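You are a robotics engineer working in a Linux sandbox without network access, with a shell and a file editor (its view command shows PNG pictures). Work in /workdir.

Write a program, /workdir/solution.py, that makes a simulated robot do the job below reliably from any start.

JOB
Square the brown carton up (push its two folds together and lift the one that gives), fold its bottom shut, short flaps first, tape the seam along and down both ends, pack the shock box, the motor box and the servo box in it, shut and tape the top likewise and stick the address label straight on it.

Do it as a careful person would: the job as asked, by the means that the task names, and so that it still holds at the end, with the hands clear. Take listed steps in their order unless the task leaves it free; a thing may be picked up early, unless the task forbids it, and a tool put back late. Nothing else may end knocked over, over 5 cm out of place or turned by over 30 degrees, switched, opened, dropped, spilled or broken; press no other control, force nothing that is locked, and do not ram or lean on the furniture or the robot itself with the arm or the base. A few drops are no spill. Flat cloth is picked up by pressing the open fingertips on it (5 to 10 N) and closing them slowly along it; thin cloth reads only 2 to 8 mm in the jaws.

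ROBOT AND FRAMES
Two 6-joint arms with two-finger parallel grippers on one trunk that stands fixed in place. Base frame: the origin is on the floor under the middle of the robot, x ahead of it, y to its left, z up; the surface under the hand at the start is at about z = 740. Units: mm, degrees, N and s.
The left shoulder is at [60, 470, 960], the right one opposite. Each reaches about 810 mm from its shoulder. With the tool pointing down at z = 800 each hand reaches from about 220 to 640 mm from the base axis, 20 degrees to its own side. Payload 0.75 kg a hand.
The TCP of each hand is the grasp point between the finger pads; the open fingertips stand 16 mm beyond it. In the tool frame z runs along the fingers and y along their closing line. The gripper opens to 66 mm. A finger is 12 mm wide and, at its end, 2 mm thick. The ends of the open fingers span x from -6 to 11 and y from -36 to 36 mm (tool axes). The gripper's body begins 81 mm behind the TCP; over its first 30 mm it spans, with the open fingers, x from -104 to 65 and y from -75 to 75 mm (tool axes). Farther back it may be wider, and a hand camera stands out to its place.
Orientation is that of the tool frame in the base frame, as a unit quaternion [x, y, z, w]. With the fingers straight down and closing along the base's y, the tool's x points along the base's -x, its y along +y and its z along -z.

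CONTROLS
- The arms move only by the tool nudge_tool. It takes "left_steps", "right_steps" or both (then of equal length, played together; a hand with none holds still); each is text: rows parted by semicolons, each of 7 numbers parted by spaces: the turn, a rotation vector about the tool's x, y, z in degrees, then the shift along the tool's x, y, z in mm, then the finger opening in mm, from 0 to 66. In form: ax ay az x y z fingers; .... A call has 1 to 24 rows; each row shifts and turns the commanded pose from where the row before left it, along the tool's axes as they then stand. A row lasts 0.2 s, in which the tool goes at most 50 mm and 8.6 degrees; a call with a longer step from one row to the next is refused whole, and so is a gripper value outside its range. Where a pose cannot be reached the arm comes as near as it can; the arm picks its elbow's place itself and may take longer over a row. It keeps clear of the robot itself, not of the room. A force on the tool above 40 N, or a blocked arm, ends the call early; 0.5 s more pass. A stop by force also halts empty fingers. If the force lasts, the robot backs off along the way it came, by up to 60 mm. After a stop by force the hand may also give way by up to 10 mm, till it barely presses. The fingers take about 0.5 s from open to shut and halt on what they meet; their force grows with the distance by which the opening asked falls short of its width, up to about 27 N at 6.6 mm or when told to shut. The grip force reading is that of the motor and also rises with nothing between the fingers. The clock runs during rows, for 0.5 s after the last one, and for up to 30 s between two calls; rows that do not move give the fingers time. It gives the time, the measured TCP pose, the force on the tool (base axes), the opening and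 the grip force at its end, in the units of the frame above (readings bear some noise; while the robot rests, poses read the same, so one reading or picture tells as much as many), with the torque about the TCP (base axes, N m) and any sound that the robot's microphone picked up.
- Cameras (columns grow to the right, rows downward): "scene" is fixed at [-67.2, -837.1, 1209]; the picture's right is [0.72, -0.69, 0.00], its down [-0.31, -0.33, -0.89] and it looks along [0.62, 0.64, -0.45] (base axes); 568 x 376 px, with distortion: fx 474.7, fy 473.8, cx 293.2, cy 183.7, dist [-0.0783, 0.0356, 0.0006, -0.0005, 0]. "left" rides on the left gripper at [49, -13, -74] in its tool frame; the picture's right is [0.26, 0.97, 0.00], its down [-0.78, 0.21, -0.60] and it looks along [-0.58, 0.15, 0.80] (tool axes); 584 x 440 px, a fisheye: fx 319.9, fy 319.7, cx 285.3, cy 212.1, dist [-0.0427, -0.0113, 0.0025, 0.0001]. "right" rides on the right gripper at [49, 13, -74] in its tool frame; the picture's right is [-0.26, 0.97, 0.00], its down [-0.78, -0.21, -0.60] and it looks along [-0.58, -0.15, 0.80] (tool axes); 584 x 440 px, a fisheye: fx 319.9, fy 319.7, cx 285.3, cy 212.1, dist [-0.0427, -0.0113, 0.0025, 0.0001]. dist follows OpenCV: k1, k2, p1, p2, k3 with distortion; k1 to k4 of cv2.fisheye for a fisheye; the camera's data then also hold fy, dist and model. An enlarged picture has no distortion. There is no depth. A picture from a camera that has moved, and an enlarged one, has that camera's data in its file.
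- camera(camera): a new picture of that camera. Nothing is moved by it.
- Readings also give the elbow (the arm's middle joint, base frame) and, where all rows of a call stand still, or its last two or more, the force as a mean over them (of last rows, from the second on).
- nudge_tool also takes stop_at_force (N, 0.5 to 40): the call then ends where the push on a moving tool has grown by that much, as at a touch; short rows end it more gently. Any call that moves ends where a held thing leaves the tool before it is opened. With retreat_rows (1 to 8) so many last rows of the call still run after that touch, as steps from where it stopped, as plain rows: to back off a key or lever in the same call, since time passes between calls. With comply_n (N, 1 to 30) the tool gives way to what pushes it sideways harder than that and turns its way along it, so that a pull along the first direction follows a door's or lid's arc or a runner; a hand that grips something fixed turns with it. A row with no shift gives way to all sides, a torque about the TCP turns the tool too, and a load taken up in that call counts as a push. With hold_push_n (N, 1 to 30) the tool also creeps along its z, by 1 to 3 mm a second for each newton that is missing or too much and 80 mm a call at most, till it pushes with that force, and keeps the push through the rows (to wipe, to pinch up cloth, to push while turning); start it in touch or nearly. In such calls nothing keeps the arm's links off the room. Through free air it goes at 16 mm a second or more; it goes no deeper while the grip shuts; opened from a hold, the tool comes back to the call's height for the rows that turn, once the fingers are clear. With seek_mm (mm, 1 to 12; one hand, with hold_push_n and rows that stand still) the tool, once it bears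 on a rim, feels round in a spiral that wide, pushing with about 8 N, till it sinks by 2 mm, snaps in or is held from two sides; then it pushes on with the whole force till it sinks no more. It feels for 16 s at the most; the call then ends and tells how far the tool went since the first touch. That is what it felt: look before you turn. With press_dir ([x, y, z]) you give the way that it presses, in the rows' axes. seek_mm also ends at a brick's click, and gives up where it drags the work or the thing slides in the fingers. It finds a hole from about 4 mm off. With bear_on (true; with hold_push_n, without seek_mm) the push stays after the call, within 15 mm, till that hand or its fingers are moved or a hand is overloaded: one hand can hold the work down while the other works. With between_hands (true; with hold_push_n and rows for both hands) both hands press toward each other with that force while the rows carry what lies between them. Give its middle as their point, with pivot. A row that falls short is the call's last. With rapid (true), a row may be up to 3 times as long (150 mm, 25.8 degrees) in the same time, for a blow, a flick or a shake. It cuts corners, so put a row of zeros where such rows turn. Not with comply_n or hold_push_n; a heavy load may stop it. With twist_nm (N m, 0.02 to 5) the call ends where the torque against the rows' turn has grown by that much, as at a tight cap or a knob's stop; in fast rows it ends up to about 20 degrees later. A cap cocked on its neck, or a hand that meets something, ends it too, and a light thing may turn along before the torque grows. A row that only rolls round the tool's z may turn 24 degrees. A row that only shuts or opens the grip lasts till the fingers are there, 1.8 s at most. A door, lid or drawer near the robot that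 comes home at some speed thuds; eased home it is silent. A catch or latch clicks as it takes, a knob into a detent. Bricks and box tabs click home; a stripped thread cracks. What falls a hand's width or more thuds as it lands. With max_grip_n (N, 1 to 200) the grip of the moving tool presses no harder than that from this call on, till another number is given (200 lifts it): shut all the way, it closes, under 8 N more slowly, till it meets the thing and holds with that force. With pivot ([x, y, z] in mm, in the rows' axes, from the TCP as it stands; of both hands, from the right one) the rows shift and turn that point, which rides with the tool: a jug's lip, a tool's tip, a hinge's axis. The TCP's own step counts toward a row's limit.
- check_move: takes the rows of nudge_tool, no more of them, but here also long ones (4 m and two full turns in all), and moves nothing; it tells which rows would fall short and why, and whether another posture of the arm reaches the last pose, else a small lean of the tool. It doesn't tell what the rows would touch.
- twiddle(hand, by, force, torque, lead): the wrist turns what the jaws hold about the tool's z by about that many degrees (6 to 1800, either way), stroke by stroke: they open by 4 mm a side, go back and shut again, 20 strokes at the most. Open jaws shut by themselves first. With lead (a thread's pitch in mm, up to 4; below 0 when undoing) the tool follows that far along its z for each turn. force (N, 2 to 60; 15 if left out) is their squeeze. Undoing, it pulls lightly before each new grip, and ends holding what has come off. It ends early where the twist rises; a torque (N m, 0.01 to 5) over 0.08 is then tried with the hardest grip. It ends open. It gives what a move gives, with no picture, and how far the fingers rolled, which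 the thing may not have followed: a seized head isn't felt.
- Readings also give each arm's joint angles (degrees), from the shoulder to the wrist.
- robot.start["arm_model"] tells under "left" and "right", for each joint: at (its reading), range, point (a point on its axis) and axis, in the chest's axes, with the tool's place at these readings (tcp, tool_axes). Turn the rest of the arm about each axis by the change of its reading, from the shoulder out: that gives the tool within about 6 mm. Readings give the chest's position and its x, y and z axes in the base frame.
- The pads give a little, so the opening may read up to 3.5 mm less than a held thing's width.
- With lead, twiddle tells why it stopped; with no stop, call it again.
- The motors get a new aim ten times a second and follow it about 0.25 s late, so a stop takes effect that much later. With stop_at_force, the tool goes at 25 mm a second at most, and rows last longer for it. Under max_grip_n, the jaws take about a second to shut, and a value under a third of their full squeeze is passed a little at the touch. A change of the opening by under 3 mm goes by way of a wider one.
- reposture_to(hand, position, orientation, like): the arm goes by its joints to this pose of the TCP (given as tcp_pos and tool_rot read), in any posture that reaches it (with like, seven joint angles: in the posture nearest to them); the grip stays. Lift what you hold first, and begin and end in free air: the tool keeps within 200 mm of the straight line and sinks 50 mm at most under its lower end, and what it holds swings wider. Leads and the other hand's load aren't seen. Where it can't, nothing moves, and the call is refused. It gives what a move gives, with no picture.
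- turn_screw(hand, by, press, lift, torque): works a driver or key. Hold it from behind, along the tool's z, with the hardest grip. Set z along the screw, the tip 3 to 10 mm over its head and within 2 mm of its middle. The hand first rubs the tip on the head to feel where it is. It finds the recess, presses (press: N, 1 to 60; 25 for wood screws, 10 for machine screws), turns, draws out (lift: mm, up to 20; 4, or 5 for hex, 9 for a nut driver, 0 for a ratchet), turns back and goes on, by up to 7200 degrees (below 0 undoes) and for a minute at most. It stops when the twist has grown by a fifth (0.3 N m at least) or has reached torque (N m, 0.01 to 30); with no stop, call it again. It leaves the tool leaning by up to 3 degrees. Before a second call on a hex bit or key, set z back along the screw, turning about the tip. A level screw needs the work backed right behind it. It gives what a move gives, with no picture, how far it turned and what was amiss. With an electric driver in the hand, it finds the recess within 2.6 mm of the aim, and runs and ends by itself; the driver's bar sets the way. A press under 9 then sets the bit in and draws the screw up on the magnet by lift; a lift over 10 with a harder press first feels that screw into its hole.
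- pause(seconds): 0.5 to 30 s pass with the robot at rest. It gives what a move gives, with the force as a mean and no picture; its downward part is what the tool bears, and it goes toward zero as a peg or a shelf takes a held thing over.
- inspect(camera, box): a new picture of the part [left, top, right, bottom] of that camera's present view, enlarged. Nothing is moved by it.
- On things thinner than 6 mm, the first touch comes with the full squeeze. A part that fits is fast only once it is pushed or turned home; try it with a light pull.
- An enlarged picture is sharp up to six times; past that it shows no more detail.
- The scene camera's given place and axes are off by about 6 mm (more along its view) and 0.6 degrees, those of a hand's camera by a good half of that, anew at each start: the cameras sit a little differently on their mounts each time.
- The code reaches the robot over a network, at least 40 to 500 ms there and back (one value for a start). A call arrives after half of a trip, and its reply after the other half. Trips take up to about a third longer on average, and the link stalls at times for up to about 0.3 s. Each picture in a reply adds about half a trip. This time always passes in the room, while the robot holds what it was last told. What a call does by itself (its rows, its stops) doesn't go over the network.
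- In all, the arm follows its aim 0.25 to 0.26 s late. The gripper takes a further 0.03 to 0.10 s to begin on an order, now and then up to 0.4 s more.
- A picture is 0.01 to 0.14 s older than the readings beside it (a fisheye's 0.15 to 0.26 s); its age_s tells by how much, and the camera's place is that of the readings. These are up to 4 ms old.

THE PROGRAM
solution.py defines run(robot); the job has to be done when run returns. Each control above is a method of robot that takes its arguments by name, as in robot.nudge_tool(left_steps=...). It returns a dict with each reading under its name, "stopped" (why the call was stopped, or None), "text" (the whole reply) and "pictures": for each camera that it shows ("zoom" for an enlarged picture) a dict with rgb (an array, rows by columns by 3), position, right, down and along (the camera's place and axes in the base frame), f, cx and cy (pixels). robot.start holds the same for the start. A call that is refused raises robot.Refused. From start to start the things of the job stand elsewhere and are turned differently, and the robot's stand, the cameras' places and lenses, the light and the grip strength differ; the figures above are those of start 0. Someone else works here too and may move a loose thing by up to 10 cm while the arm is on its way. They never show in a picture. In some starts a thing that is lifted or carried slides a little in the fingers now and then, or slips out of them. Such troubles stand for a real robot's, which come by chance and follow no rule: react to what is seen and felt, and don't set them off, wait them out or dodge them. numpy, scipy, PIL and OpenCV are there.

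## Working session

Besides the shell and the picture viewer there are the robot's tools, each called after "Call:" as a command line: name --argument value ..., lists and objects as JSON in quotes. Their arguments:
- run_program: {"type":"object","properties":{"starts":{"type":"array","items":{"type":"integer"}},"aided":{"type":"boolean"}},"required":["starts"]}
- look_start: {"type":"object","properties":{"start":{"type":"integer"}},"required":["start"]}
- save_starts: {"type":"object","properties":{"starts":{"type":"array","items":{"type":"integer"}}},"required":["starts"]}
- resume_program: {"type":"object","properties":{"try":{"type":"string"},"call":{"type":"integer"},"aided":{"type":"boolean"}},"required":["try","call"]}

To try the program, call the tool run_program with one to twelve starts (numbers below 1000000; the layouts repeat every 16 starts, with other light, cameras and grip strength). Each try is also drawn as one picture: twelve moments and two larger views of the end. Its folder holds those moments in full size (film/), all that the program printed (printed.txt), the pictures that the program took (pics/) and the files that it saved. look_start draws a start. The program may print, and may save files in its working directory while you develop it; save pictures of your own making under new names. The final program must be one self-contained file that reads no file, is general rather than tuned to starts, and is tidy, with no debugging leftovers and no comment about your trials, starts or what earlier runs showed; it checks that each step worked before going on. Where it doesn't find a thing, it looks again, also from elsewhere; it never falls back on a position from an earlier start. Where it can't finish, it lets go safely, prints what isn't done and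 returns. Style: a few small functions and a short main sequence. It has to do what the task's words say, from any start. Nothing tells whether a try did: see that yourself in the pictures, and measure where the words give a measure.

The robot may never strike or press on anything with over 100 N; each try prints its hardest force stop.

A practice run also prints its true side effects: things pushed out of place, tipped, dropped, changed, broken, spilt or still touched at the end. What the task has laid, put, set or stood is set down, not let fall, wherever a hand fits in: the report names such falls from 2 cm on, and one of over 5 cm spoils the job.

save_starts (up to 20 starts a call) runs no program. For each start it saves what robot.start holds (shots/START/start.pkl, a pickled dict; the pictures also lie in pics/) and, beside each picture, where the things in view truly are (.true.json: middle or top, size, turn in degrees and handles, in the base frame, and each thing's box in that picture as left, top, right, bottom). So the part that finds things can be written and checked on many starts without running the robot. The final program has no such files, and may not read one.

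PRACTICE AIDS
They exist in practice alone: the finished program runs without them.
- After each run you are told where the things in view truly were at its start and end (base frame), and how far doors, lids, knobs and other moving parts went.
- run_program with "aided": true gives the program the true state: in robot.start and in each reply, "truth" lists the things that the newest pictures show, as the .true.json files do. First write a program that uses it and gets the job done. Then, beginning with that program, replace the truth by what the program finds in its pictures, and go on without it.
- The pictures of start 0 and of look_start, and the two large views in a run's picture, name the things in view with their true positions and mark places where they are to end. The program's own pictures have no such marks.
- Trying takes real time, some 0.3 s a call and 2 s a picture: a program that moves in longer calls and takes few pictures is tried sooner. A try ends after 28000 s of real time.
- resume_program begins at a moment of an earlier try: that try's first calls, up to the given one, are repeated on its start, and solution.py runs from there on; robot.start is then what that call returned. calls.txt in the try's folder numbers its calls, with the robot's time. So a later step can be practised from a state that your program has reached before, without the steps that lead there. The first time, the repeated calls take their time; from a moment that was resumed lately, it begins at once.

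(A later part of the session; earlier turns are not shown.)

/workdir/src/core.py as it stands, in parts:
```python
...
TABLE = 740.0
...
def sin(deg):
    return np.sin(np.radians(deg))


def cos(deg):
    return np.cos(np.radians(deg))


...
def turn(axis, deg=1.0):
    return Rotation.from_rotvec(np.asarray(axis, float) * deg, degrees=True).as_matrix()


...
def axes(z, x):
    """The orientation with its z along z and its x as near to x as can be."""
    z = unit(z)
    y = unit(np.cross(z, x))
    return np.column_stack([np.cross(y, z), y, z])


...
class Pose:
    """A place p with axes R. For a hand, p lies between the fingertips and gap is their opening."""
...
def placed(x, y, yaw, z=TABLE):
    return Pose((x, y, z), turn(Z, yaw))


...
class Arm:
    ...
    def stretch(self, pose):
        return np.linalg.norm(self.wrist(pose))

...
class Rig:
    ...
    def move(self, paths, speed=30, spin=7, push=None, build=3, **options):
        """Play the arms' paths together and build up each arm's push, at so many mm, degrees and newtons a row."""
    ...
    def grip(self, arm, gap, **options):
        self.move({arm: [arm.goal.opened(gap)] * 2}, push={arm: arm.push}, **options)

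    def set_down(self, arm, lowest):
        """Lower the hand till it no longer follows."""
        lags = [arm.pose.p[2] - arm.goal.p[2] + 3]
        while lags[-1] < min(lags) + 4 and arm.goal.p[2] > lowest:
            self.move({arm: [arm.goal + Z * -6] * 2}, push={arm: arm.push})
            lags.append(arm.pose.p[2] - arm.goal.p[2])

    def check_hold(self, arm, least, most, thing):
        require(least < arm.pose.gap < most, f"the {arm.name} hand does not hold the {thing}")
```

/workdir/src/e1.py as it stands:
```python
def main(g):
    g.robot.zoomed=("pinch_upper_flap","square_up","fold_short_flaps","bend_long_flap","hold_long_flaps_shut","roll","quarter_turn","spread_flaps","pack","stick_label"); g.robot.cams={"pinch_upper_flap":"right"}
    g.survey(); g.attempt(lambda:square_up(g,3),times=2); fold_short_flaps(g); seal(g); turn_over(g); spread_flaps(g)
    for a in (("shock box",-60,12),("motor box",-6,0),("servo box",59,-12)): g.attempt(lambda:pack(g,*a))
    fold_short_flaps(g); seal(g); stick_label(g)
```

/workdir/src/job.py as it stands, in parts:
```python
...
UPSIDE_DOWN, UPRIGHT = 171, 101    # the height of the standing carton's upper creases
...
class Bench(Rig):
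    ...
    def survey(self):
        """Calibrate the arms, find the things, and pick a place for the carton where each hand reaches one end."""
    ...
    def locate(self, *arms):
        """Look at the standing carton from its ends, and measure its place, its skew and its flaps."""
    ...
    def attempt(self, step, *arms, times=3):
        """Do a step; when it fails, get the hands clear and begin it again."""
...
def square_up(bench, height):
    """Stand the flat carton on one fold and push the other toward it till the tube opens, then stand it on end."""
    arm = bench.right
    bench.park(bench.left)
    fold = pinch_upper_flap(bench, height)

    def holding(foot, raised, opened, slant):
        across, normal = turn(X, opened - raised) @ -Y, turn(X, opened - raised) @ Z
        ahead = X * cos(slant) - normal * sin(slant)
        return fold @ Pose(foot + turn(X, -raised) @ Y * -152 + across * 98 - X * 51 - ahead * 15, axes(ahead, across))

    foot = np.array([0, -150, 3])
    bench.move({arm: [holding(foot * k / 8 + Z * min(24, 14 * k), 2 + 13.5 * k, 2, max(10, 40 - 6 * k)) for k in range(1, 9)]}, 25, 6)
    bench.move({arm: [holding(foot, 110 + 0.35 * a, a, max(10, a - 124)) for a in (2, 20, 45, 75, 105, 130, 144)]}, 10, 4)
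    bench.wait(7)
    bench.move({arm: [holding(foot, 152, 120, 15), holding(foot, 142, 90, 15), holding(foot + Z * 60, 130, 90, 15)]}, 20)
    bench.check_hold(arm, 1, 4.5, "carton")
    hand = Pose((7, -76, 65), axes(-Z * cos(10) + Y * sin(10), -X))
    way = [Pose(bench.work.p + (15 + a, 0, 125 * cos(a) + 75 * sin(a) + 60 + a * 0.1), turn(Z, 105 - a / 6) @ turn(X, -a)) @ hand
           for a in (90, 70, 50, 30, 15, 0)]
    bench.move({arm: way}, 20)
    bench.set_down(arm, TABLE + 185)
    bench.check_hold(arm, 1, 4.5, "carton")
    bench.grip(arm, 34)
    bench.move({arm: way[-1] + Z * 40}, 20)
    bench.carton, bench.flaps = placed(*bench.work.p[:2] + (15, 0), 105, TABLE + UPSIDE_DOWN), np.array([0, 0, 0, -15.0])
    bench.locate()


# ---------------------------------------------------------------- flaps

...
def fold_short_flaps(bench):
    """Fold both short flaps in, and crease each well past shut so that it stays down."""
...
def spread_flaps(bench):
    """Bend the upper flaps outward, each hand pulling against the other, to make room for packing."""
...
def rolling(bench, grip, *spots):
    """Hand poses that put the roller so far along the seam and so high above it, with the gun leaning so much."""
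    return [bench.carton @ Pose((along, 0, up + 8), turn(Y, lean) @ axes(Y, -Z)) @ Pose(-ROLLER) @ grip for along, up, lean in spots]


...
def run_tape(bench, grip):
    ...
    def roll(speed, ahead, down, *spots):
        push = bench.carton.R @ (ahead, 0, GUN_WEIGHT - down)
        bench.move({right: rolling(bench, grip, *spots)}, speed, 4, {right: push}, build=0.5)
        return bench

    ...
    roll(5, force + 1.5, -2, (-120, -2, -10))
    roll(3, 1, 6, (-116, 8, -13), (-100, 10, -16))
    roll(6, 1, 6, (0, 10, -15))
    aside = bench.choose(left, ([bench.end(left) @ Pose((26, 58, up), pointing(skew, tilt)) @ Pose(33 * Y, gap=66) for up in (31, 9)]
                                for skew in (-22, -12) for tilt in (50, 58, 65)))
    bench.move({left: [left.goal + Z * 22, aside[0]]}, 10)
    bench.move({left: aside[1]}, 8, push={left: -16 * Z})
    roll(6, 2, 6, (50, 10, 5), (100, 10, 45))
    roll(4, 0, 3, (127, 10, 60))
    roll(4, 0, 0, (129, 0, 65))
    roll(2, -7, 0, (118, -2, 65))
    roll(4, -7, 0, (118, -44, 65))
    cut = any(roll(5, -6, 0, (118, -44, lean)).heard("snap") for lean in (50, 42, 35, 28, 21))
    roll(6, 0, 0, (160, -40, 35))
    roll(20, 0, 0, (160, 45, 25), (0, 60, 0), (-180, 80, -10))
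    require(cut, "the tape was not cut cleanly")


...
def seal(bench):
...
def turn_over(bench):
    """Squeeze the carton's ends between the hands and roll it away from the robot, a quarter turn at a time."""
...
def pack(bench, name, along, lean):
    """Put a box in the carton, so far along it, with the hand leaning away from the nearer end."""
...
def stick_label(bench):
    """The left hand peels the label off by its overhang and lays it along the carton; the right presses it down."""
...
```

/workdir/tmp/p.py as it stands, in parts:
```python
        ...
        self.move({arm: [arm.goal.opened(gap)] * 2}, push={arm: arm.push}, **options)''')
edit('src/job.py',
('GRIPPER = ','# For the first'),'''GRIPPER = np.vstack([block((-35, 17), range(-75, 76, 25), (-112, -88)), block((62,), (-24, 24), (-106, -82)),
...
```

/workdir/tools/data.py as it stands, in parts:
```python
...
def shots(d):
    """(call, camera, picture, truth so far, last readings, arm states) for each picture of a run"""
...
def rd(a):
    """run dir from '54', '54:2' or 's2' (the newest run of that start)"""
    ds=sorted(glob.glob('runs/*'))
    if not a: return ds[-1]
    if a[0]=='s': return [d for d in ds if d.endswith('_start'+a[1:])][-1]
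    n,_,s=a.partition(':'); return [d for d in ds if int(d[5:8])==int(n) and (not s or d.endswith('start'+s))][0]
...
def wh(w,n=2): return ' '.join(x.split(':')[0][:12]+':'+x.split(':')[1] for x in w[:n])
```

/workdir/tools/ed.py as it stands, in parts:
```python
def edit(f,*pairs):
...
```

```bash
cd /workdir && cat tools/dry.py tools/v.py tools/mk.py tools/ed.py tools/gun.py; ls runs | tail -8
```

```text
"""dry.py starts... [v]: kinematic dry run of solution.py with the true places in place of vision."""
import sys,os,pickle,json,io,contextlib,re
sys.path[:0]=['.','src']; sys.dont_write_bytecode=True
import numpy as np, lib0
from lib0 import *
import solution as S
GUN={0:(402,-645,1),1:(405,-630,0),2:(443,-558,3),3:(488,-603,2),4:(378,-568,0),5:(483,-568,-1),6:(435,-467,-4),7:(448,-562,-3),9:(438,-445,-1),10:(437,-571,-3),11:(436,-556,6),13:(455,-580,0),15:(503,-643,1),8:(460,-525,0),12:(460,-620,0),14:(470,-600,0)}
LIM=np.array([[-175,175],[-104,70],[12,170],[-165,165],[-105,126],[-175,175]])
TRUTH=pickle.load(open('tmp/truth.pkl','rb')) if os.path.exists('tmp/truth.pkl') else {}
GOALS={L:[],R_:[]}; row=S.Arm.row
S.Arm.row=lambda a,p,f:(GOALS[a.name].append(p),row(a,p,f))[1]
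class Mock:
    class Refused(Exception): pass
    def __init__(s,n):
        s.start=pickle.load(open(f'shots/{n}/start.pkl','rb')); s.T={}
        for c in ['scene','right','left']:
            for t in json.load(open(f'shots/{n}/pics/000_{c}.true.json'))['things']: s.T[t['name']]=t
        s.T.update(TRUTH.get(n,{})); s.w={}; s.t=0; s.n=0
        s.P={h:(np.array(s.start[h+'_tcp_pos']),Rot.from_quat(s.start[h+'_tool_rot']).as_matrix()) for h in SH}
        s.q={h:np.delete(s.start[h+'_joint angles'],2) for h in SH}; s.g={L:66,R_:66}; s.A=dict(s.P)
    def reply(s):
        r=dict(s.start); r['text']=''; r['stopped']=None
        for h in SH:
            r[h+'_tcp_pos']=list(s.P[h][0]); r[h+'_tool_rot']=list(Rot.from_matrix(s.P[h][1]).as_quat()); r[h+'_joint angles']=list(np.insert(s.q[h],2,0)); r[h+'_grip_width']=s.g[h]
        return r
    def nudge_tool(s,left_steps=None,right_steps=None,**o):
        s.n+=1; w=s.w.setdefault((' '.join(x[:11]+x[x.index(':'):] if len(x)>15 else x for x in s.where[:3]),s.rig.carton and int(s.rig.carton.p[2])),{}); g=s.rig
        rows={h:[[float(x) for x in r.split()] for r in t.split(';')] for h,t in ((L,left_steps),(R_,right_steps)) if t}
        N=len(next(iter(rows.values()))); s.t+=N*.2+.8
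        for k in range(N):
            for h in rows:
                r=rows[h][k]; p,R=s.P[h]; p,R=s.P[h]=(p+R@r[3:6],R@Rot.from_rotvec(r[:3],degrees=True).as_matrix()); s.g[h]=r[6]
                if np.linalg.norm(r[:3])>8.6 or np.linalg.norm(r[3:6])>50: w[h,'LONGROW']=1
                qs=[ik(h,p,R,f) for f in (1,-1)]; G=GOALS[h].pop(0)
                if qs[0] is None: w[h,'STRETCH']=round(reach(h,p,R)); continue
                q=min(qs,key=lambda q:abs(q-s.q[h]).max())
                if abs(q-s.q[h]).max()>35: w[h,'JUMP']=np.round(q).astype(int)
                s.q[h]=q
                if (q<LIM[:,0]+2).any() or (q>LIM[:,1]-2).any(): w[h,'LIMIT']=np.round(q).astype(int)
                p,R=s.A[h]=(G.at(-S.Arm.TIP),G.R)
                if k%2 and k<N-1: continue
                o_=L if h==R_ else R_; near=np.linalg.norm(s.P[L][0]-s.P[R_][0])<260
                if near: other=cKDTree(np.vstack(list(hand_points(o_,*s.A[o_],s.g[o_]).values())))
                for part,P in hand_points(h,p,R,r[6]).items():
                    ds={}
                    for n,pl in g.places.items():
                        if n=='tape gun':
                            if part!='finger' or 'gun' not in s.where[0]:
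                                if not any('take_gun' in x or 'run_tape' in x or 'put_gun' in x for x in s.where): ds['gun']=min(box_dist(P,pl.at(c)+Z*29,pl.R,z) for c,z in (((0,0,0),(120,22,34)),((123,26,0),(100,100,50)),((123,26,0),(30,30,58)),((205,-15,0),(85,60,52))))
                        elif n=='address label': ds['feeder']=box_dist(P,pl.at((26,0,37)),pl.R,(120,118,75))
                        elif n in S.BOXES and not(part=='finger' and re.search('box|pack',s.where[0])): ds[n[:5]]=box_dist(P,pl.at(Z*(6+S.BOXES[n][3]/2)),pl.R,S.BOXES[n][1:])
                    if g.carton and 'quarter' not in ''.join(s.where):
                        C=g.carton; H=C.p[2]-740; free=s.where[0].startswith('travel')
                        if free or part!='finger': ds['carton']=box_dist(P,C.p-Z*H/2,C.R,(214,155,H))+(0 if free else 6)
                        if free:
                            for k2,a in enumerate(g.flaps):
                                F=C@S.Pose(R=turn(Z,90*k2))@S.Pose(X*(76 if k2%2 else 106),turn(Y,-a)); ds['carton']=min(ds['carton'],box_dist(P,F.at(Z*38),F.R,(4,206 if k2%2 else 144,76)))
                    ds['platform']=box_dist(P,[-35,0,790],np.eye(3),[400,1300,90])
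                    if part not in('forearm','wrist'): ds['body']=box_dist(P,SH[h]-[0,0,40],np.eye(3),[150,150,230])
                    if part!='finger': ds['table']=P[:,2].min()-740
                    ds['leaflet']=(650+(P[:,2]-740)*.25-P[:,0]).min()
                    if near: ds['hand']=other.query(P)[0].min()-5
                    for nm,d in ds.items():
                        if d<8: w[h,part,nm]=min(round(d),w.get((h,part,nm),99))
        return s.reply()
    def __getattr__(s,k):
        def f(**kw): s.t+=kw.get('seconds',0)+.3; s.n+=1; return s.reply()
        return f
from scipy.spatial import cKDTree
def dry(n):
    [v.clear() for v in GOALS.values()]; m=Mock(n); S.DRY=True; T=m.T
    def finder(name,x,y,yaw,d=(0,0,0)):
        def f(views,near=None):
            g=m.rig
            if name=='flat carton' and name in g.places:
                fr=sys._getframe(2); return ([*fr.f_locals['goal'].p[:2],-3] if fr.f_locals.get('_') else [*g.places[name].p[:2],g.places[name].yaw]),1
            if name in g.places: return [*g.places[name].p[:2],g.places[name].yaw],1
            return [*S.placed(x,y,yaw).at(d)[:2],yaw],1
        S.FINDERS[name]=f
    t=T.get('brown carton') or {8:dict(centre=(512,-172),yaw=-85),14:dict(centre=(458,-222),yaw=-84)}[n]; finder('flat carton',*t['centre'][:2],t['yaw']+90,(0,-75,0)); finder('tape gun',*GUN[n],(-93.5,-17.6,0))
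    t=T['label feeder']; finder('address label',*t['centre'][:2],t['yaw']+90,(-26,0,0))
    for b in S.BOXES: finder(b,*T[b]['centre'][:2],T[b]['yaw'])
    S.find_flat=S.FINDERS['flat carton']; S.View=lambda *a:None; S.calibrate=lambda *a:0; S.require=lambda *a:None
    S.fit=lambda v,mo,guess,sp,sl=0:(np.array((float(os.environ.get('GAM',10)),0,0) if len(guess)==3 else guess,float),1)
    for k,v in getattr(S,'DRYFIX',{}).items(): setattr(S,k,v)
    ch=S.Bench.__dict__.get('ch') or S.Bench.choose; S.Bench.ch=ch
    def choose(g,arm,paths,*a):
        p=ch(g,arm,paths,*a); e=g.merit(arm,p)
        if e<3 and not re.search('merit|genexpr',sys._getframe(2).f_code.co_name) and sys._getframe(1).f_code.co_name!='at_box': m.w.setdefault((' '.join(S.where(1)[1:3]),0),{})[arm.name,'merit']=round(e)
        return p
    S.Bench.choose=choose
    with contextlib.redirect_stdout(io.StringIO()) as o: S.run(m)
    return n,m.rig.work.p[1],round(m.t),m.n,o.getvalue().strip(),{k:w for k,w in m.w.items() if w}
if __name__=='__main__':
    import multiprocessing as mp
    ns=[int(a) for a in sys.argv[1:] if a.isdigit()] or range(16); allw={}
    for n,wy,t,c,o,w in mp.Pool(2).map(dry,ns):
        print(f'{n}:W{wy:.0f},{t}s,{c}',o[-350:],end=' ')
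        for k,v in w.items():
            for kk,vv in v.items(): allw.setdefault(k,{}).setdefault(kk,[]).append((n,vv))
    print()
    for k,v in allw.items():
        if re.search(os.environ.get('ONLY','.'),k[0]):
            print(*k,'|',*[kk[0][0].upper()+'/'+'/'.join(kk[1:])+'='+(' '.join(f'{n}:{x}' for n,x in vv) if len(vv)<4 and np.ndim(vv[0][1])==0 else f'{min(x for n,x in vv) if np.ndim(vv[0][1])==0 else vv[0][1]}@'+(','.join(str(n) for n,x in vv) if len(vv)<len(ns) else 'all')).replace('  ',' ').replace('  ',' ')+';' for kk,vv in v.items()])
"""v.py run [t lo hi]|[z lo hi cols scale]|[c lo hi]|[m lo hi]: notes, zooms, camera pictures with fits, moves"""
import sys; sys.path.insert(0,'tools')
from data import *
A=sys.argv[1:]; d=rd(A[0] if A else ''); mode=A[1] if len(A)>1 else 't'; lo,hi=(int(A[2]),int(A[3])) if len(A)>3 else (0,9999)
log,notes=pickle.load(open(d+'/log.pkl','rb')); ONLY=os.environ.get('ONLY','.'); import re
def truth(call):
    T={}
    for e in log:
        if e[0]<=call: T.update({t['name'].replace('brown carton ',''):dict(t,call=e[0]) for t in e[3].get('truth',[])})
    return T
if 't' in mode:
    print(d,open(d+'/printed.txt').read().strip()[-900:]); ev=[]
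    for c,k,w,o in notes:
        if k=='fit':
            if any(c2==c and k2=='fit' and w2==w and o2[1]>o[1] for c2,k2,w2,o2 in notes) and 'survey' not in ''.join(w): continue
            if 'survey' in ''.join(w) and o[1]<.3: continue
            s=f'{o[0]} q{o[1]:.2f}'
            if w[0].startswith('locate'):
                t=truth(c).get('inside')
                if t: s+=f" true {np.round(t['top'][:2])} {t['yaw']%180:.0f} @{t['call']}"
        else: s=str(o)[:200]
        ev.append((c,k,wh(w),s))
    for e in log:
        if e[3]['extra']: ev.append((e[0],'x',wh(e[5]),' '.join(e[3]['extra'])[:200]))
    for e in sorted(ev,key=lambda e:e[0]):
        if lo<=e[0]<=hi and re.search(ONLY,e[2]+e[1]): print(re.sub(' +',' ',' '.join(map(str,e))))
if 'm' in mode:
    for e in log:
        if lo<=e[0]<=hi and e[1] in('nudge_tool','pause') and e[4] and re.search(ONLY,' '.join(e[5])):
            s=f"{e[0]} {e[3]['clock']:.0f}s {wh(e[5],1) if not e[5][0].startswith(('roll','travel')) else wh(e[5])}"
            for h in('left','right'):
                if h+'_steps' in e[2]:
                    a=Arm(h,1 if h=='right' else -1); vars(a).update(thaw(e[4][h])); a.read(e[3])
                    s+=f" {h[0].upper()}{np.round(a.goal.p).astype(int)} e{a.pose.p-a.goal.p} a{np.linalg.norm(rotvec(a.goal.R.T@a.pose.R)):.0f} g{a.pose.gap:.1f} f{np.round(a.force).astype(int)}"
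            if e[1]!='pause': print(re.sub(' +',' ',s))
if 'z' in mode or 'c' in mode:
    S=[s for s in shots(d) if lo<=s[0]<=hi and ('z' if s[1]=='zoom' else 'c') in mode and s[1]!='scene' and re.search(ONLY,' '.join(s[6]))]; ims=[]
    for s in S:
        lab=f"{s[0]} {wh([x for x in s[6] if not x.startswith('zoom')],1)}"
        if s[1]=='zoom' or 'r' in mode: ims.append(bgr(s[2],lab)); continue
        v=view(s); ns=[n for n in notes if n[1]=='fit' and 0<=n[0]-s[0]<2]; m={}
        if ns:
            c,_,w,(n,q)=max(ns,key=lambda n:n[3][1]); f=w[0].split(':')[0]; g=thaw(s[5]['g']); lab+=f' {q:.2f}'
            if f=='locate': m=standing_carton(n,g['carton'].p[2]-TABLE)
            if f=='find_flat': m=flat_carton(n)
            if f=='find_gun': m=tape_gun(placed(*n,TABLE+29))
            if f=='find_label': m={'white':[placed(*n).at(block((-57,57),(-38,38),(75,)))]}
            if f=='take_gun': m=tape_gun(thaw(s[5]['right'])['pose']@gun_grip(*n).inverse(),GUN_SIDE if s[1]=='right' else GUN_FRONT)
        ims.append(show(v,m,lab))
    cols=int(A[4]) if len(A)>4 else 4 if len(ims)>6 else 3 if len(ims)>4 else 2
    sheet(ims,cols,float(A[5]) if len(A)>5 else min(1,2.6/cols)); print(len(ims),'pictures')
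"""mk.py exp.py [rundir:call]: builds solution.py from the parts."""
import sys,pickle
src=''.join(open(f'src/{p}.py').read() for p in('core','vision','job','dbg'))+open('src/'+sys.argv[1]).read()
if len(sys.argv)>2:
    d,call=sys.argv[2].split(':'); call=int(call); log=pickle.load(open(d+'/log.pkl','rb'))[0]
    st=[e for e in log if e[0]<=call][-1][4]; st['g']=([e for e in log if e[0]>call] or log[-1:])[0][4]['g']
    src+='\nSTATE='+repr((call,st))+'\n'
open('solution.py','w').write(src)
def edit(f,*pairs):
    s=open(f).read()
    for a,b in zip(pairs[::2],pairs[1::2]):
        if isinstance(a,tuple):
            i=s.index(a[0]); j=s.index(a[1],i) if a[1] else len(s); s=s[:i]+b+s[j:]
        else:
            assert s.count(a)==1,(s.count(a),a); s=s.replace(a,b)
    open(f,'w').write(s)
"""gun.py run [lo hi]: the gun's true pose in the carton's true frame, and in the hand"""
import sys; sys.path.insert(0,'tools')
from data import *
d=rd(sys.argv[1]); lo,hi=map(int,sys.argv[2:4]) if len(sys.argv)>3 else (0,9999); log=pickle.load(open(d+'/log.pkl','rb'))[0]
def truegun(t,R0):
    h,c=np.array(t['handles'][0]),np.array(t['centre']); tilt=t.get('tilt',0)
    def f(r):
        R=R0@turn(r); return np.r_[R@(93.5,17.6,0)-(c-h),2*(np.degrees(np.arccos(R[2,2]))-tilt),2*wrap(heading(R[:,0])-t['yaw'])*np.hypot(*R[:2,0]),r*.02]
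    return Pose(h,R0@turn(least_squares(f,np.zeros(3)).x))
prev=0
for s in shots(d):
    t=s[3].get('red tape gun')
    if not(lo<=s[0]<=hi) or not t or t['call']!=s[0] or t['centre'][2]<790: continue
    g=thaw(s[5]['g']); a=Arm('right',1); vars(a).update(thaw(s[5]['right'])); i=s[3].get('inside')
    C=placed(*i['top'][:2],i['yaw']%180,g['carton'].p[2]+8) if i else g['carton']+8*Z
    G=truegun(t,(a.pose@gun_grip(45).inverse()).R); B=C.inverse()@G; H=G.inverse()@a.pose
    e=Rotation.from_matrix(H.R@pointing(0,0,180).T).as_euler('ZXY',degrees=True); want=g['carton'].inverse().at(a.goal.at(a.point))-8*Z
    snd=' '.join(x.replace('heard: ','') for l in log if prev<l[0]<=s[0] for x in l[3]['extra'])[:40]; prev=s[0]
    print(s[0],'want',np.round(want).astype(int),'roller',np.round(B.at(ROLLER)).astype(int),f"lean {heading((-B.R[2,0],-B.R[0,0])):.0f} steer {np.degrees(-B.R[0,2]):.0f} camber {np.degrees(B.R[2,2]):.0f} hand y {C.inverse().at(a.pose.p)[1]:.0f} | droop {-e[2]:.0f} twist {e[0]:.0f} roll {e[1]:.0f} tip",np.round(H.p).astype(int),'push',np.round(a.push@g['carton'].R,1)[::2],f'g{a.pose.gap:.1f}',snd)
052_start7
053_start0
054_start2
055_start2
056_start0
056_start15
056_start2
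056_start6
```

```bash
cd /workdir && python3 tools/v.py 56:2 t 160 185; python3 tools/v.py 56:2 m 168 180; python3 tools/v.py 56:6 t 60 110;  python3 tools/v.py 56:6 m 70 95; cat tools/data.py
```

```text
runs/056_start2 ~~~~~~~~~~~~^^^^^^^
  File "solution.py", line 279, in check_reply
    self.reset(arm, arm.goal.gap)
    ~~~~~~~~~~^^^^^^^^^^^^^^^^^^^
  File "solution.py", line 243, in reset
    self.robot.reposture_to(hand=arm.name, position=arm.sent.p.tolist(), like=np.insert(arm.angles, 2, 0).tolist(),
    ~~~~~~~~~~~~~~~~~~~~~~~^^^^^^^^^^^^^^^^^^^^^^^^^^^^^^^^^^^^^^^^^^^^^^^^^^^^^^^^^^^^^^^^^^^^^^^^^^^^^^^^^^^^^^^^
                            orientation=Rotation.from_matrix(arm.sent.R).as_quat().tolist())
                            ^^^^^^^^^^^^^^^^^^^^^^^^^^^^^^^^^^^^^^^^^^^^^^^^^^^^^^^^^^^^^^^^
  File "solution.py", line 1158, in f
    r = getattr(s.r, k)(**kw)
           ~~~~~~~~~~~~^^
Refused: it found no way there; nothing moved
160 fit find_gun:531 find:647 [ 369.5 -569. 3.6] q0.89
171 fit take_gun:943 seal:996 [53.6 10.6 -3.2] q0.65
174 fit take_gun:943 seal:996 [50. 15.6 0.9] q0.62
168 327s travel:287 take_gun:942 R[ 483 -446 1120] e[-1.4 -0.8 0.4] a0 g21.9 f[ 5 -1 -2]
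169 330s travel:287 take_gun:942 R[ 488 -427 1144] e[-1.6 -1.1 -1. ] a1 g21.9 f[ 6 -3 -2]
172 333s travel:287 take_gun:942 R[ 489 -424 1134] e[-2.3 -0. -0. ] a0 g21.9 f[-4 0 -8]
175 336s roll:955 run_tape:964 R[ 480 -416 1019] e[-2.2 0.5 1.3] a1 g21.9 f[ 0 0 -1]
177 338s roll:955 until:959 R[ 474 -405 1019] e[-2. 0.5 -0.4] a1 g21.9 f[ 6 -1 -4]
179 339s roll:955 until:959 R[ 472 -401 1019] e[-1.1 -0.7 0.1] a1 g21.9 f[ 6 -1 -3]
runs/056_start6 FAILED the carton does not stand as it should
89 fit locate:666 square_up:779 [ 461.9 -186.2 105.8 16.4 -11. -1.2 -8. -20.8] q0.64 true [ 456. -164.] 106 @89
93 fit locate:666 fold_short_f:797 [ 453.6 -187.1 106. 16. 90. 5. 90. -26.6] q0.73 true [ 456. -164.] 106 @93
70 154s square_up:766 R[398 -91 868] e[-1.6 3.6 2.9] a1 g2.6 f[-1 3 3]
72 157s square_up:766 R[398 -94 827] e[ 1.6 7. 14.9] a2 g3.7 f[-1 -1 7]
75 168s square_up:768 R[ 397 -119 985] e[-0.5 0.6 -3.2] a1 g2.7 f[ 2 6 -4]
77 173s square_up:773 R[ 462 -181 970] e[ 2.3 -2.7 2.7] a1 g2.7 f[-6 -6 1]
79 176s square_up:774 R[ 462 -181 932] e[ 22.8 -15. 28.6] a5 g2.6 f[17 2 26]
81 178s square_up:776 R[ 462 -181 932] e[1.2 2. 4.6] a1 g33.5 f[0 1 1]
83 180s square_up:777 R[ 462 -181 1020] e[-0.2 0.3 -1.7] a0 g33.5 f[-9 -5 -3]
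85 187s travel:287 locate:663 L[ 358 33 1066] e[-0.8 0.9 -3.6] a1 g66.0 f[ 0 -2 -3] R[ 460 -342 1084] e[ 1.1 -1.1 -1.5] a0 g65.4 f[10 0 2]
86 191s travel:287 locate:663 L[ 362 19 1134] e[-0.8 0.8 -1.7] a0 g66.0 f[ 2 -2 -1] R[ 422 -432 1134] e[ 0.7 -0.6 -1.4] a0 g65.4 f[ 6 -2 2]
90 195s travel:287 locate:663 L[ 431 39 1134] e[-0.3 2.8 -2.8] a0 g66.0 f[-4 3 -2] R[ 497 -411 1134] e[-1.5 1.2 -2.5] a0 g65.4 f[-6 2 -1]
94 201s travel:287 fold_short_f:813 L[ 413 -44 1054] e[-1.8 0.5 -2.6] a0 g0.1 f[-5 5 -2] R[ 504 -320 1056] e[ 0.4 0.5 -0.4] a0 g0.0 f[1 0 2]
95 204s fold_short_f:814 L[414 -49 959] e[-0.8 1.2 -1.6] a0 g0.1 f[-4 4 0] R[ 504 -320 961] e[-0.3 0.3 -0.4] a0 g0.0 f[1 0 3]
import sys,json,pickle,glob,os,cv2,numpy as np
exec(''.join(open(f'src/{p}.py').read() for p in ('core','vision','job') if os.path.exists(f'src/{p}.py')))
np.set_printoptions(precision=1,suppress=True,linewidth=220)
def shots(d):
    """(call, camera, picture, truth so far, last readings, arm states) for each picture of a run"""
    log=pickle.load(open(d+'/log.pkl','rb')); log=log[0] if isinstance(log,tuple) else log; T={}; out=[]; rd=None
    fs=[f for f in sorted(glob.glob(d+'/pics/*.png'),key=lambda f:int(os.path.basename(f).split('_')[0])) if '/000_' not in f]
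    es=[e for e in log if e[1] in('camera','inspect')]; fs=fs[-len(es):]; k=0
    for e in log:
        if 'left_tcp_pos' in e[3]: rd=e[3]
        if e[1] in('camera','inspect'):
            T={**T,**{t['name'].replace('brown carton ',''):dict(t,call=e[0]) for t in e[3].get('truth',[])}}
            c=json.load(open(fs[k][:-4]+'.json')); c['rgb']=cv2.imread(fs[k])[...,::-1]; c['file']=fs[k]; k+=1
            out.append((e[0],e[2]['camera'] if e[1]=='camera' else 'zoom',c,T,rd,e[4],e[5:] and e[5]))
    return out
def draw(im,v,solids,col=(0,255,0)):
    for s in solids:
        c=v.pose.inverse().at(s); n=len(c); sides=np.cross(c[:,None],c).reshape(-1,3)
        for k in np.where(((sides@c.T).max(1)<1e-3)&sides.any(1))[0]:
            cv2.polylines(im,[np.int32(np.clip(v.pixels(np.linspace(s[k//n],s[k%n],12)),-999,999)*8)],False,col,1,cv2.LINE_AA,3)
def sheet(ims,cols=4,scale=.7,f='tmp/m.jpg'):
    ims=[cv2.resize(i,(int(584*scale),int(440*scale)),interpolation=cv2.INTER_AREA) for i in ims]; ims+=[ims[0]*0]*(-len(ims)%cols)
    cv2.imwrite(f,np.vstack([np.hstack(ims[i:i+cols]) for i in range(0,len(ims),cols)]),[1,90])
def bgr(c,label=''):
    im=np.ascontiguousarray(c['rgb'][...,::-1]); cv2.putText(im,str(label),(4,430),0,.7,(0,255,255),2); return im

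ARMS={'left':Arm('left',-1),'right':Arm('right',1)}
def mkview(s):
    a=ARMS[s[1]]; a.angles=np.delete(s[4][s[1]+'_joint angles'],2); v=View(s[2],a); v.shot=s; return v
def cal(d):
    """calibrate ARMS from a survey run (cached)"""
    f='tmp/cal_'+os.path.basename(d)+'.pkl'
    S=shots(d); Ls=[mkview(s) for s in S if s[1]=='left']; Rs=[mkview(s) for s in S if s[1]=='right']
    if not os.path.exists(f):
        for a in ARMS.values(): a.offsets=np.zeros(6); a.mount=Pose()
        [v.place() for v in Ls+Rs]
        V=[Rs[i] for i in (8,1,2,7,6,5,3)]+[Ls[i] for i in (1,4,7,2,8,10,9)]
        print('cal',calibrate(list(ARMS.values()),V,find_flat(V[:7])[0]))
        pickle.dump([(a.offsets,a.mount.p,a.mount.R) for a in ARMS.values()],open(f,'wb'))
    for a,(o,p,R) in zip(ARMS.values(),pickle.load(open(f,'rb'))): a.offsets,a.mount=o,Pose(p,R)
    [v.place() for v in Ls+Rs]; return Ls,Rs,S[-1][3]
def show(v,model,label=''):
    im=bgr(v.shot[2],label)
    for (c,s),col in zip(model.items(),((255,0,255),(255,255,0))):
        cv2.drawContours(im,cv2.findContours(v.mask(c),cv2.RETR_EXTERNAL,cv2.CHAIN_APPROX_NONE)[0],-1,col,1); draw(im,v,s)
    return im

exec(open('src/dbg.py').read().split('def state')[0])
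def rd(a):
    """run dir from '54', '54:2' or 's2' (the newest run of that start)"""
    ds=sorted(glob.glob('runs/*'))
    if not a: return ds[-1]
    if a[0]=='s': return [d for d in ds if d.endswith('_start'+a[1:])][-1]
    n,_,s=a.partition(':'); return [d for d in ds if int(d[5:8])==int(n) and (not s or d.endswith('start'+s))][0]
def view(s):
    a=Arm(s[1],1 if s[1]=='right' else -1); vars(a).update(thaw(s[5][s[1]])); v=View(s[2],a); v.shot=s; return v
def wh(w,n=2): return ' '.join(x.split(':')[0][:12]+':'+x.split(':')[1] for x in w[:n])
```

```bash
cd /workdir && python3 tools/v.py 56:6 z 66 84 3 && cp tmp/m.jpg tmp/m1.jpg; python3 - <<'E'
import sys; sys.path.insert(0,'tools')
from data import *
for r in ('56:6','56:2'):
  for s in shots(rd(r)):
    if 'square_up' in ' '.join(s[6]) and 'pinch' not in ' '.join(s[6]):
        print(r,s[0],wh(s[6],2),[(k,np.round(t.get('centre',t.get('top'))).astype(int).tolist(),round(t['yaw']),round(t.get('tilt',0))) for k,t in s[3].items() if t['call']==s[0] and k in('brown carton','inside')])
E
```

```text
8 pictures
56:6 69 zoom:1173 square_up:765 [('brown carton', [464, -107, 866], 82, 107), ('inside', [403, -45, 849], 82, 0)]
56:6 71 zoom:1173 square_up:766 [('brown carton', [473, -231, 798], -90, 31), ('inside', [425, -193, 862], -90, 0)]
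56:6 73 zoom:1173 square_up:766 [('brown carton', [474, -241, 785], -88, 25), ('inside', [429, -210, 855], -88, 0)]
56:6 76 zoom:1173 square_up:768 [('brown carton', [471, -197, 846], -90, 40), ('inside', [425, -149, 904], -90, 0)]
56:6 78 zoom:1173 square_up:773 [('brown carton', [341, -200, 854], -75, 70), ('inside', [395, -186, 922], -75, 0)]
56:6 80 zoom:1173 square_up:774 [('brown carton', [352, -198, 858], -74, 77), ('inside', [414, -180, 919], -74, 0)]
56:6 82 zoom:1173 square_up:776 [('brown carton', [341, -198, 865], -71, 82), ('inside', [406, -175, 920], -71, 0)]
56:6 84 zoom:1173 square_up:777 [('brown carton', [334, -200, 863], -71, 77), ('inside', [396, -179, 924], -71, 0)]
56:6 88 locate:665 square_up:779 [('brown carton', [383, -185, 866], -74, 90), ('inside', [456, -164, 911], -74, 0)]
56:6 89 locate:665 square_up:779 [('brown carton', [383, -185, 866], -74, 90), ('inside', [456, -164, 911], -74, 0)]
56:2 69 zoom:1173 square_up:765 [('brown carton', [458, -189, 868], 83, 107), ('inside', [399, -126, 850], 83, 0)]
56:2 71 zoom:1173 square_up:766 [('brown carton', [466, -312, 797], -90, 31), ('inside', [418, -273, 861], -90, 0)]
56:2 73 zoom:1173 square_up:766 [('brown carton', [467, -320, 788], -89, 26), ('inside', [421, -287, 857], -89, 0)]
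56:2 76 zoom:1173 square_up:768 [('brown carton', [462, -283, 851], -94, 40), ('inside', [417, -232, 908], -94, 0)]
56:2 78 zoom:1173 square_up:773 [('brown carton', [334, -234, 853], -76, 69), ('inside', [388, -221, 922], -76, 0)]
56:2 80 zoom:1173 square_up:774 [('brown carton', [343, -232, 857], -76, 75), ('inside', [404, -216, 920], -76, 0)]
56:2 82 zoom:1173 square_up:776 [('brown carton', [311, -230, 866], -76, 90), ('inside', [385, -211, 911], -76, 0)]
56:2 84 zoom:1173 square_up:777 [('brown carton', [324, -226, 866], -76, 90), ('inside', [399, -208, 911], -76, 0)]
56:2 88 locate:665 square_up:779 [('brown carton', [324, -226, 866], -76, 90), ('inside', [399, -208, 911], -76, 0)]
56:2 89 locate:665 square_up:779 [('brown carton', [324, -226, 866], -76, 90), ('inside', [399, -208, 911], -76, 0)]
```

View /workdir/tmp/m1.jpg

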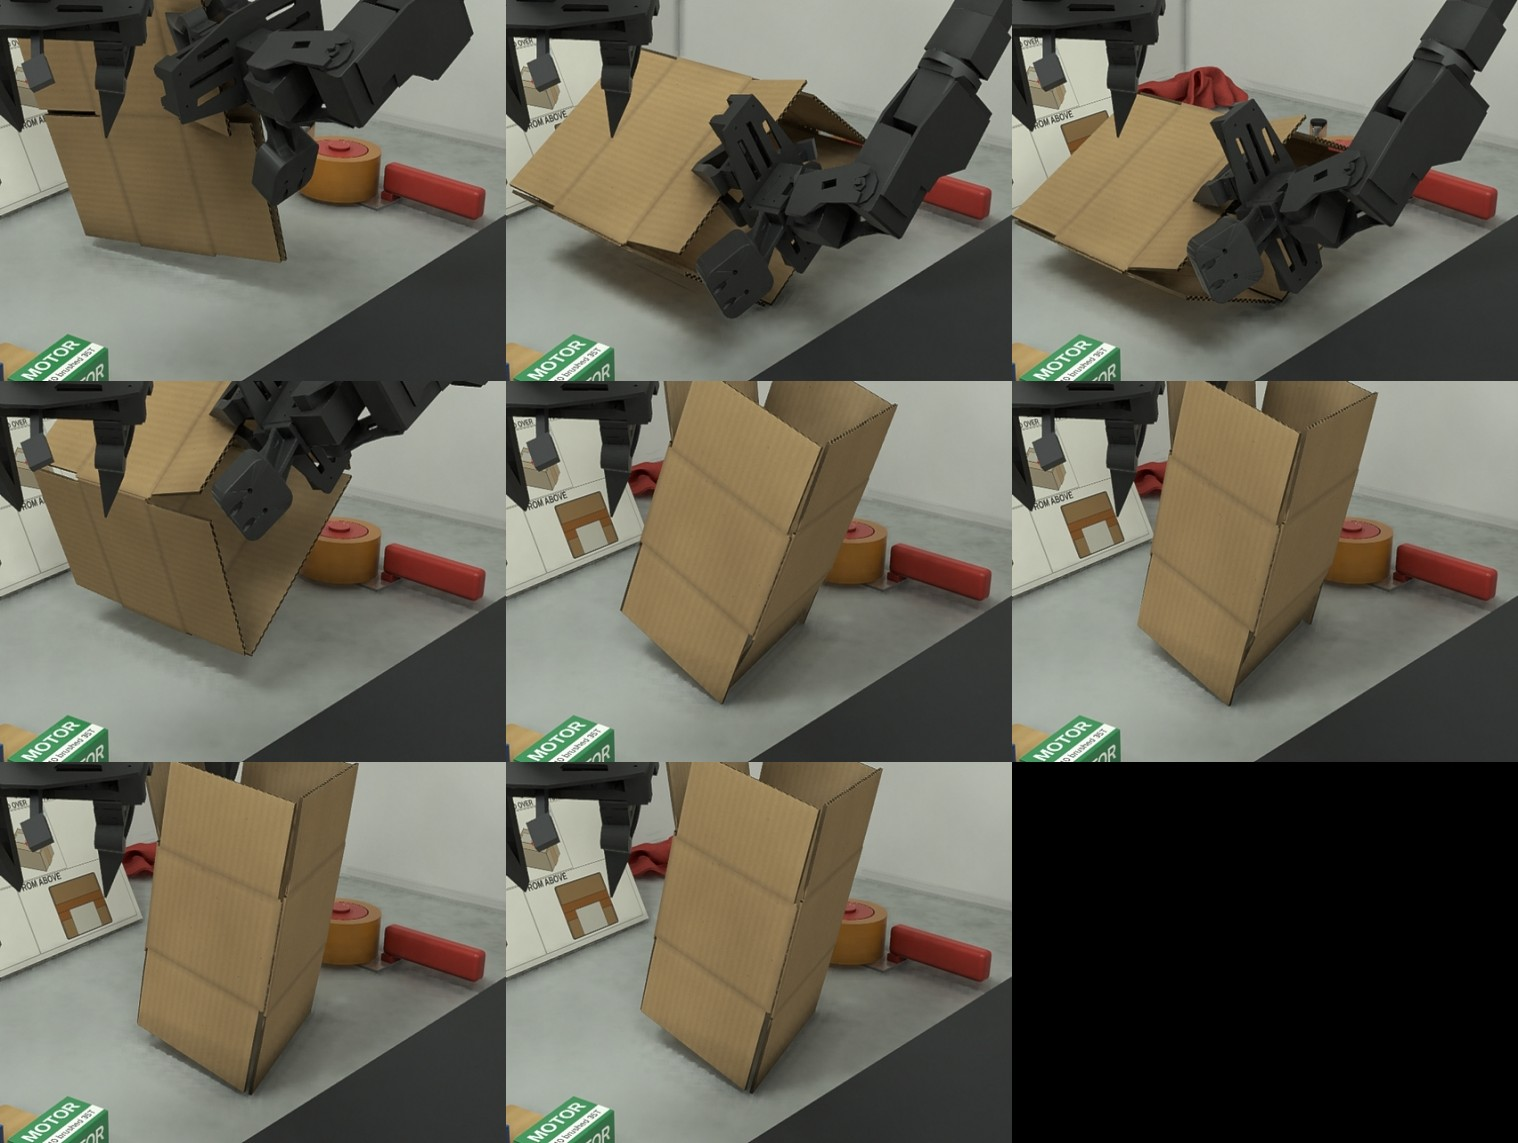

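```bash
cd /workdir && ONLY=locate python3 tools/v.py 56:6 t | cut -c1-170; ONLY=locate python3 tools/v.py 56:2 t | tail -8 | cut -c1-170; python3 - <<'E'
import sys; sys.path.insert(0,'tools')
from ed import edit
edit('src/job.py',
('    hand = Pose((7, -76, 65), axes(','    bench.locate()\n\n\n# ---------------------------------------------------------------- flaps'),
'''    stand, hand = placed(*bench.work.p[:2], 105), Pose((7, -80, 71), axes(-Z * cos(10) + Y * sin(10), -X))
    way = [Pose(stand.p + (1.9 * a - 66, 0.2 * a - 18, 125 * cos(a) + 75 * sin(a) + 55 + a * 0.15), turn(Z, 105 - a / 6) @ turn(X, -a)) @ hand
           for a in (90, 70, 50, 30, 15, 0)]
    bench.move({arm: way}, 20)
    bench.move({arm: [stand @ Pose((0, near, 125 + up)) @ hand for near, up in ((62, 38), (35, 24), (0, 6))]}, 8)    # it hangs aslant
    bench.set_down(arm, TABLE + 185)
    bench.check_hold(arm, 1, 4.5, "carton")
    bench.grip(arm, 40)
    bench.move({arm: Pose(arm.goal.p + stand.R @ (0, -26, 70), stand.R @ axes(-Z * cos(6) - Y * sin(6), -X))}, 12)
    bench.carton, bench.flaps = stand + Z * UPSIDE_DOWN, np.array([0, 0, 0, -15.0])
''',
('    roll(4, 0, 3, (127, 10, 60))','    cut = any('),
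'''    steep = next((lean for lean in (65, 61, 57) if right.stretch(rolling(bench, grip, (134, 10, lean))[0]) < 592), 53)
    roll(4, 0, 3, (127, 10, steep - 5))
    roll(4, 0, 0, (129, 0, steep))
    roll(2, -7, 0, (118, -2, steep))
    roll(4, -7, 0, (118, -44, steep))
''','for lean in (50, 42, 35, 28, 21))','for lean in (48, 41, 34, 27, 20))')
E
GAM=50 python3 tools/mk.py e1.py; GAM=50 python3 tools/dry.py | cut -c1-260 | grep -v "^pack:" | head -50
```

```text
runs/056_start6 FAILED the carton does not stand as it should
89 fit locate:666 square_up:779 [ 461.9 -186.2 105.8 16.4 -11. -1.2 -8. -20.8] q0.64 true [ 456. -164.] 106 @89
93 fit locate:666 fold_short_f:797 [ 453.6 -187.1 106. 16. 90. 5. 90. -26.6] q0.73 true [ 456. -164.] 106 @93
119 fit locate:666 fold_short_f:828 [ 459.3 -178.4 104.1 2.1 90. 42. 90. -27.3] q0.76 true [ 460. -175.] 104 @119
133 fit locate:666 hold_long_fl:862 [ 390. -216.2 104.5 -0.8 90. 41.8 90. 76. ] q0.76 true [ 391. -214.] 104 @133
144 fit locate:666 hold_long_fl:864 [ 370.1 -217.2 116.5 0.6 90. 90. 90. 90. ] q0.77 true [ 372. -214.] 116 @144
157 fit locate:666 hold_long_fl:873 [ 369.7 -203.3 116.8 0.5 90. 90. 90. 90. ] q0.73 true [ 368. -211.] 116 @157
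259 fit locate:666 seal:999 [ 420.9 -275.9 119.4 1.3 90. 76.4 90. 46.5] q0.41 true [ 418. -273.] 120 @259
263 fit locate:666 seal:999 [ 422.7 -275.3 118.5 2.8 90. 90. 90. 78.4] q0.49 true [ 418. -273.] 120 @263
263 fit locate:666 seal:999 [ 422.7 -275.2 118.5 2.8 90. 90. 90. 78.1] q0.49 true [ 418. -273.] 120 @263
263 fit locate:666 seal:999 [ 422.7 -275.3 118.5 2.8 90. 90. 90. 77.9] q0.49 true [ 418. -273.] 120 @263
263 fit locate:666 seal:999 [ 422.7 -275.3 118.5 2.8 90. 90. 90. 78.2] q0.49 true [ 418. -273.] 120 @263
263 FAIL locate:671 seal:999 ('the carton does not stand as it should',)
Refused: it found no way there; nothing moved
89 fit locate:666 square_up:779 [ 406.5 -214.3 104.6 8.8 -4.4 -0.7 -7.3 -23.6] q0.79 true [ 399. -208.] 104 @89
93 fit locate:666 fold_short_f:797 [ 407.1 -214. 104.9 8.8 90. -1. 90. -22.6] q0.81 true [ 399. -208.] 104 @93
119 fit locate:666 fold_short_f:828 [ 403.8 -208.1 101.9 -0. 90. 42. 90. -26.7] q0.73 true [ 399. -212.] 101 @119
133 fit locate:666 hold_long_fl:862 [ 383.1 -241.9 105.8 -0.6 90. 42.3 90. 76. ] q0.75 true [ 378. -247.] 104 @133
144 fit locate:666 hold_long_fl:864 [ 367.8 -232.2 117. 1.1 90. 90. 90. 90. ] q0.80 true [ 364. -234.] 115 @144
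157 fit locate:666 hold_long_fl:873 [ 368.4 -234.6 118. 1.9 90. 90. 90. 90. ] q0.75 true [ 361. -245.] 117 @157
249 fit locate:666 seal:999 [ 368.8 -238.9 118.1 0.3 90. 90. 90. 90. ] q0.58 true [ 361. -246.] 117 @249
0:W-267,1151s,458  1:W-225,1128s,446  2:W-225,1143s,455  3:W-278,1097s,432  4:W-225,1152s,457  5:W-262,1129s,445  6:W-210,1149s,454  7:W-230,1153s,456  8:W-225,1149s,457  9:W-193,1148s,454  10:W-225,1150s,458  11:W-270,1098s,433  12:W-261,1132s,447  13:W-253,1
travel:293 look_round:634 survey:641 None | L/JUMP=[ 54 2 123 35 2 -59]@all;
turn_over:1027 0 | L/merit=0:3 1:3;
turn_over:1039 911 | L/rail/platform=0:3 1:3; R/housing/gun=3:5 13:7; R/rail/gun=11:4; L/JUMP=[ 69 38 83 34 -6 -29]@15;
turn_over:1040 911 | L/rail/platform=0:5 1:5;
stick_label:1116 0 | L/merit=0:0 15:1;
turn_over:1043 911 | R/housing/gun=3:4 13:7; L/rail/motor=5:2 15:6;
travel:293 find:659 stick_label:1113 841 | L/JUMP=[ 47 13 89 -74 4 -62]@4,10;
raising_gun:940 put_gun_back:1002 0 | R/merit=6:3 9:3;
roll:972 run_tape:990 seal:1012 911 | R/STRETCH=9:606;
roll:972 run_tape:991 seal:1012 911 | R/STRETCH=9:606;
pressing:717 pinch_upper_flap:742 0 | L/merit=15:0;
pinch_upper:751 square_up:772 None | L/finger/motor=15:1; L/LIMIT=[ 69 69 42 -39 30 53]@15;
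pinch_upper:752 square_up:772 None | L/LIMIT=[ 69 69 46 -38 31 53]@15; L/finger/motor=15:1;
pinch_upper:764 square_up:772 None | L/LIMIT=[ 69 69 45 -38 31 53]@15; L/finger/motor=15:1;
turn_over:1041 911 | L/JUMP=[ 67 43 75 -21 -3 30]@15; L/rail/motor=15:5;
turn_over:1042 911 | L/rail/motor=15:5;
stick_label:1130 841 | L/LIMIT=[ 56 68 51 71 -37 33]@15;
```

```bash
cd /workdir && python3 - <<'E'
import sys; sys.path.insert(0,'tools')
from ed import edit
edit('src/job.py','''    roll(6, 0, 0, (160, -40, 35))
    roll(20, 0, 0, (160, 45, 25), (0, 60, 0), (-180, 80, -10))''','''    roll(6, 0, 0, (155, -30, 24))
    roll(20, 0, 0, (150, 45, 12), (0, 60, 0), (-180, 80, -10))''')
E
cat > src/e1.py <<'E'
def main(g):
    g.robot.zoomed=("square_up","roll","turn_over","spread_flaps","pack","stick_label","press")
    g.survey(); g.attempt(lambda:square_up(g,3),times=2); fold_short_flaps(g); seal(g); turn_over(g); spread_flaps(g)
    for a in (("shock box",-60,12),("motor box",-6,0),("servo box",59,-12)): g.attempt(lambda:pack(g,*a))
    fold_short_flaps(g); seal(g); stick_label(g)
E
python3 tools/mk.py e1.py; GAM=50 ONLY=roll python3 tools/dry.py 6 9| cut -c1-260
```

```text
6:W-210,1144s,454  9:W-193,1143s,454  
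roll:972 run_tape:990 seal:1012 911 | R/STRETCH=9:606;
roll:972 run_tape:991 seal:1012 911 | R/STRETCH=9:606;
```

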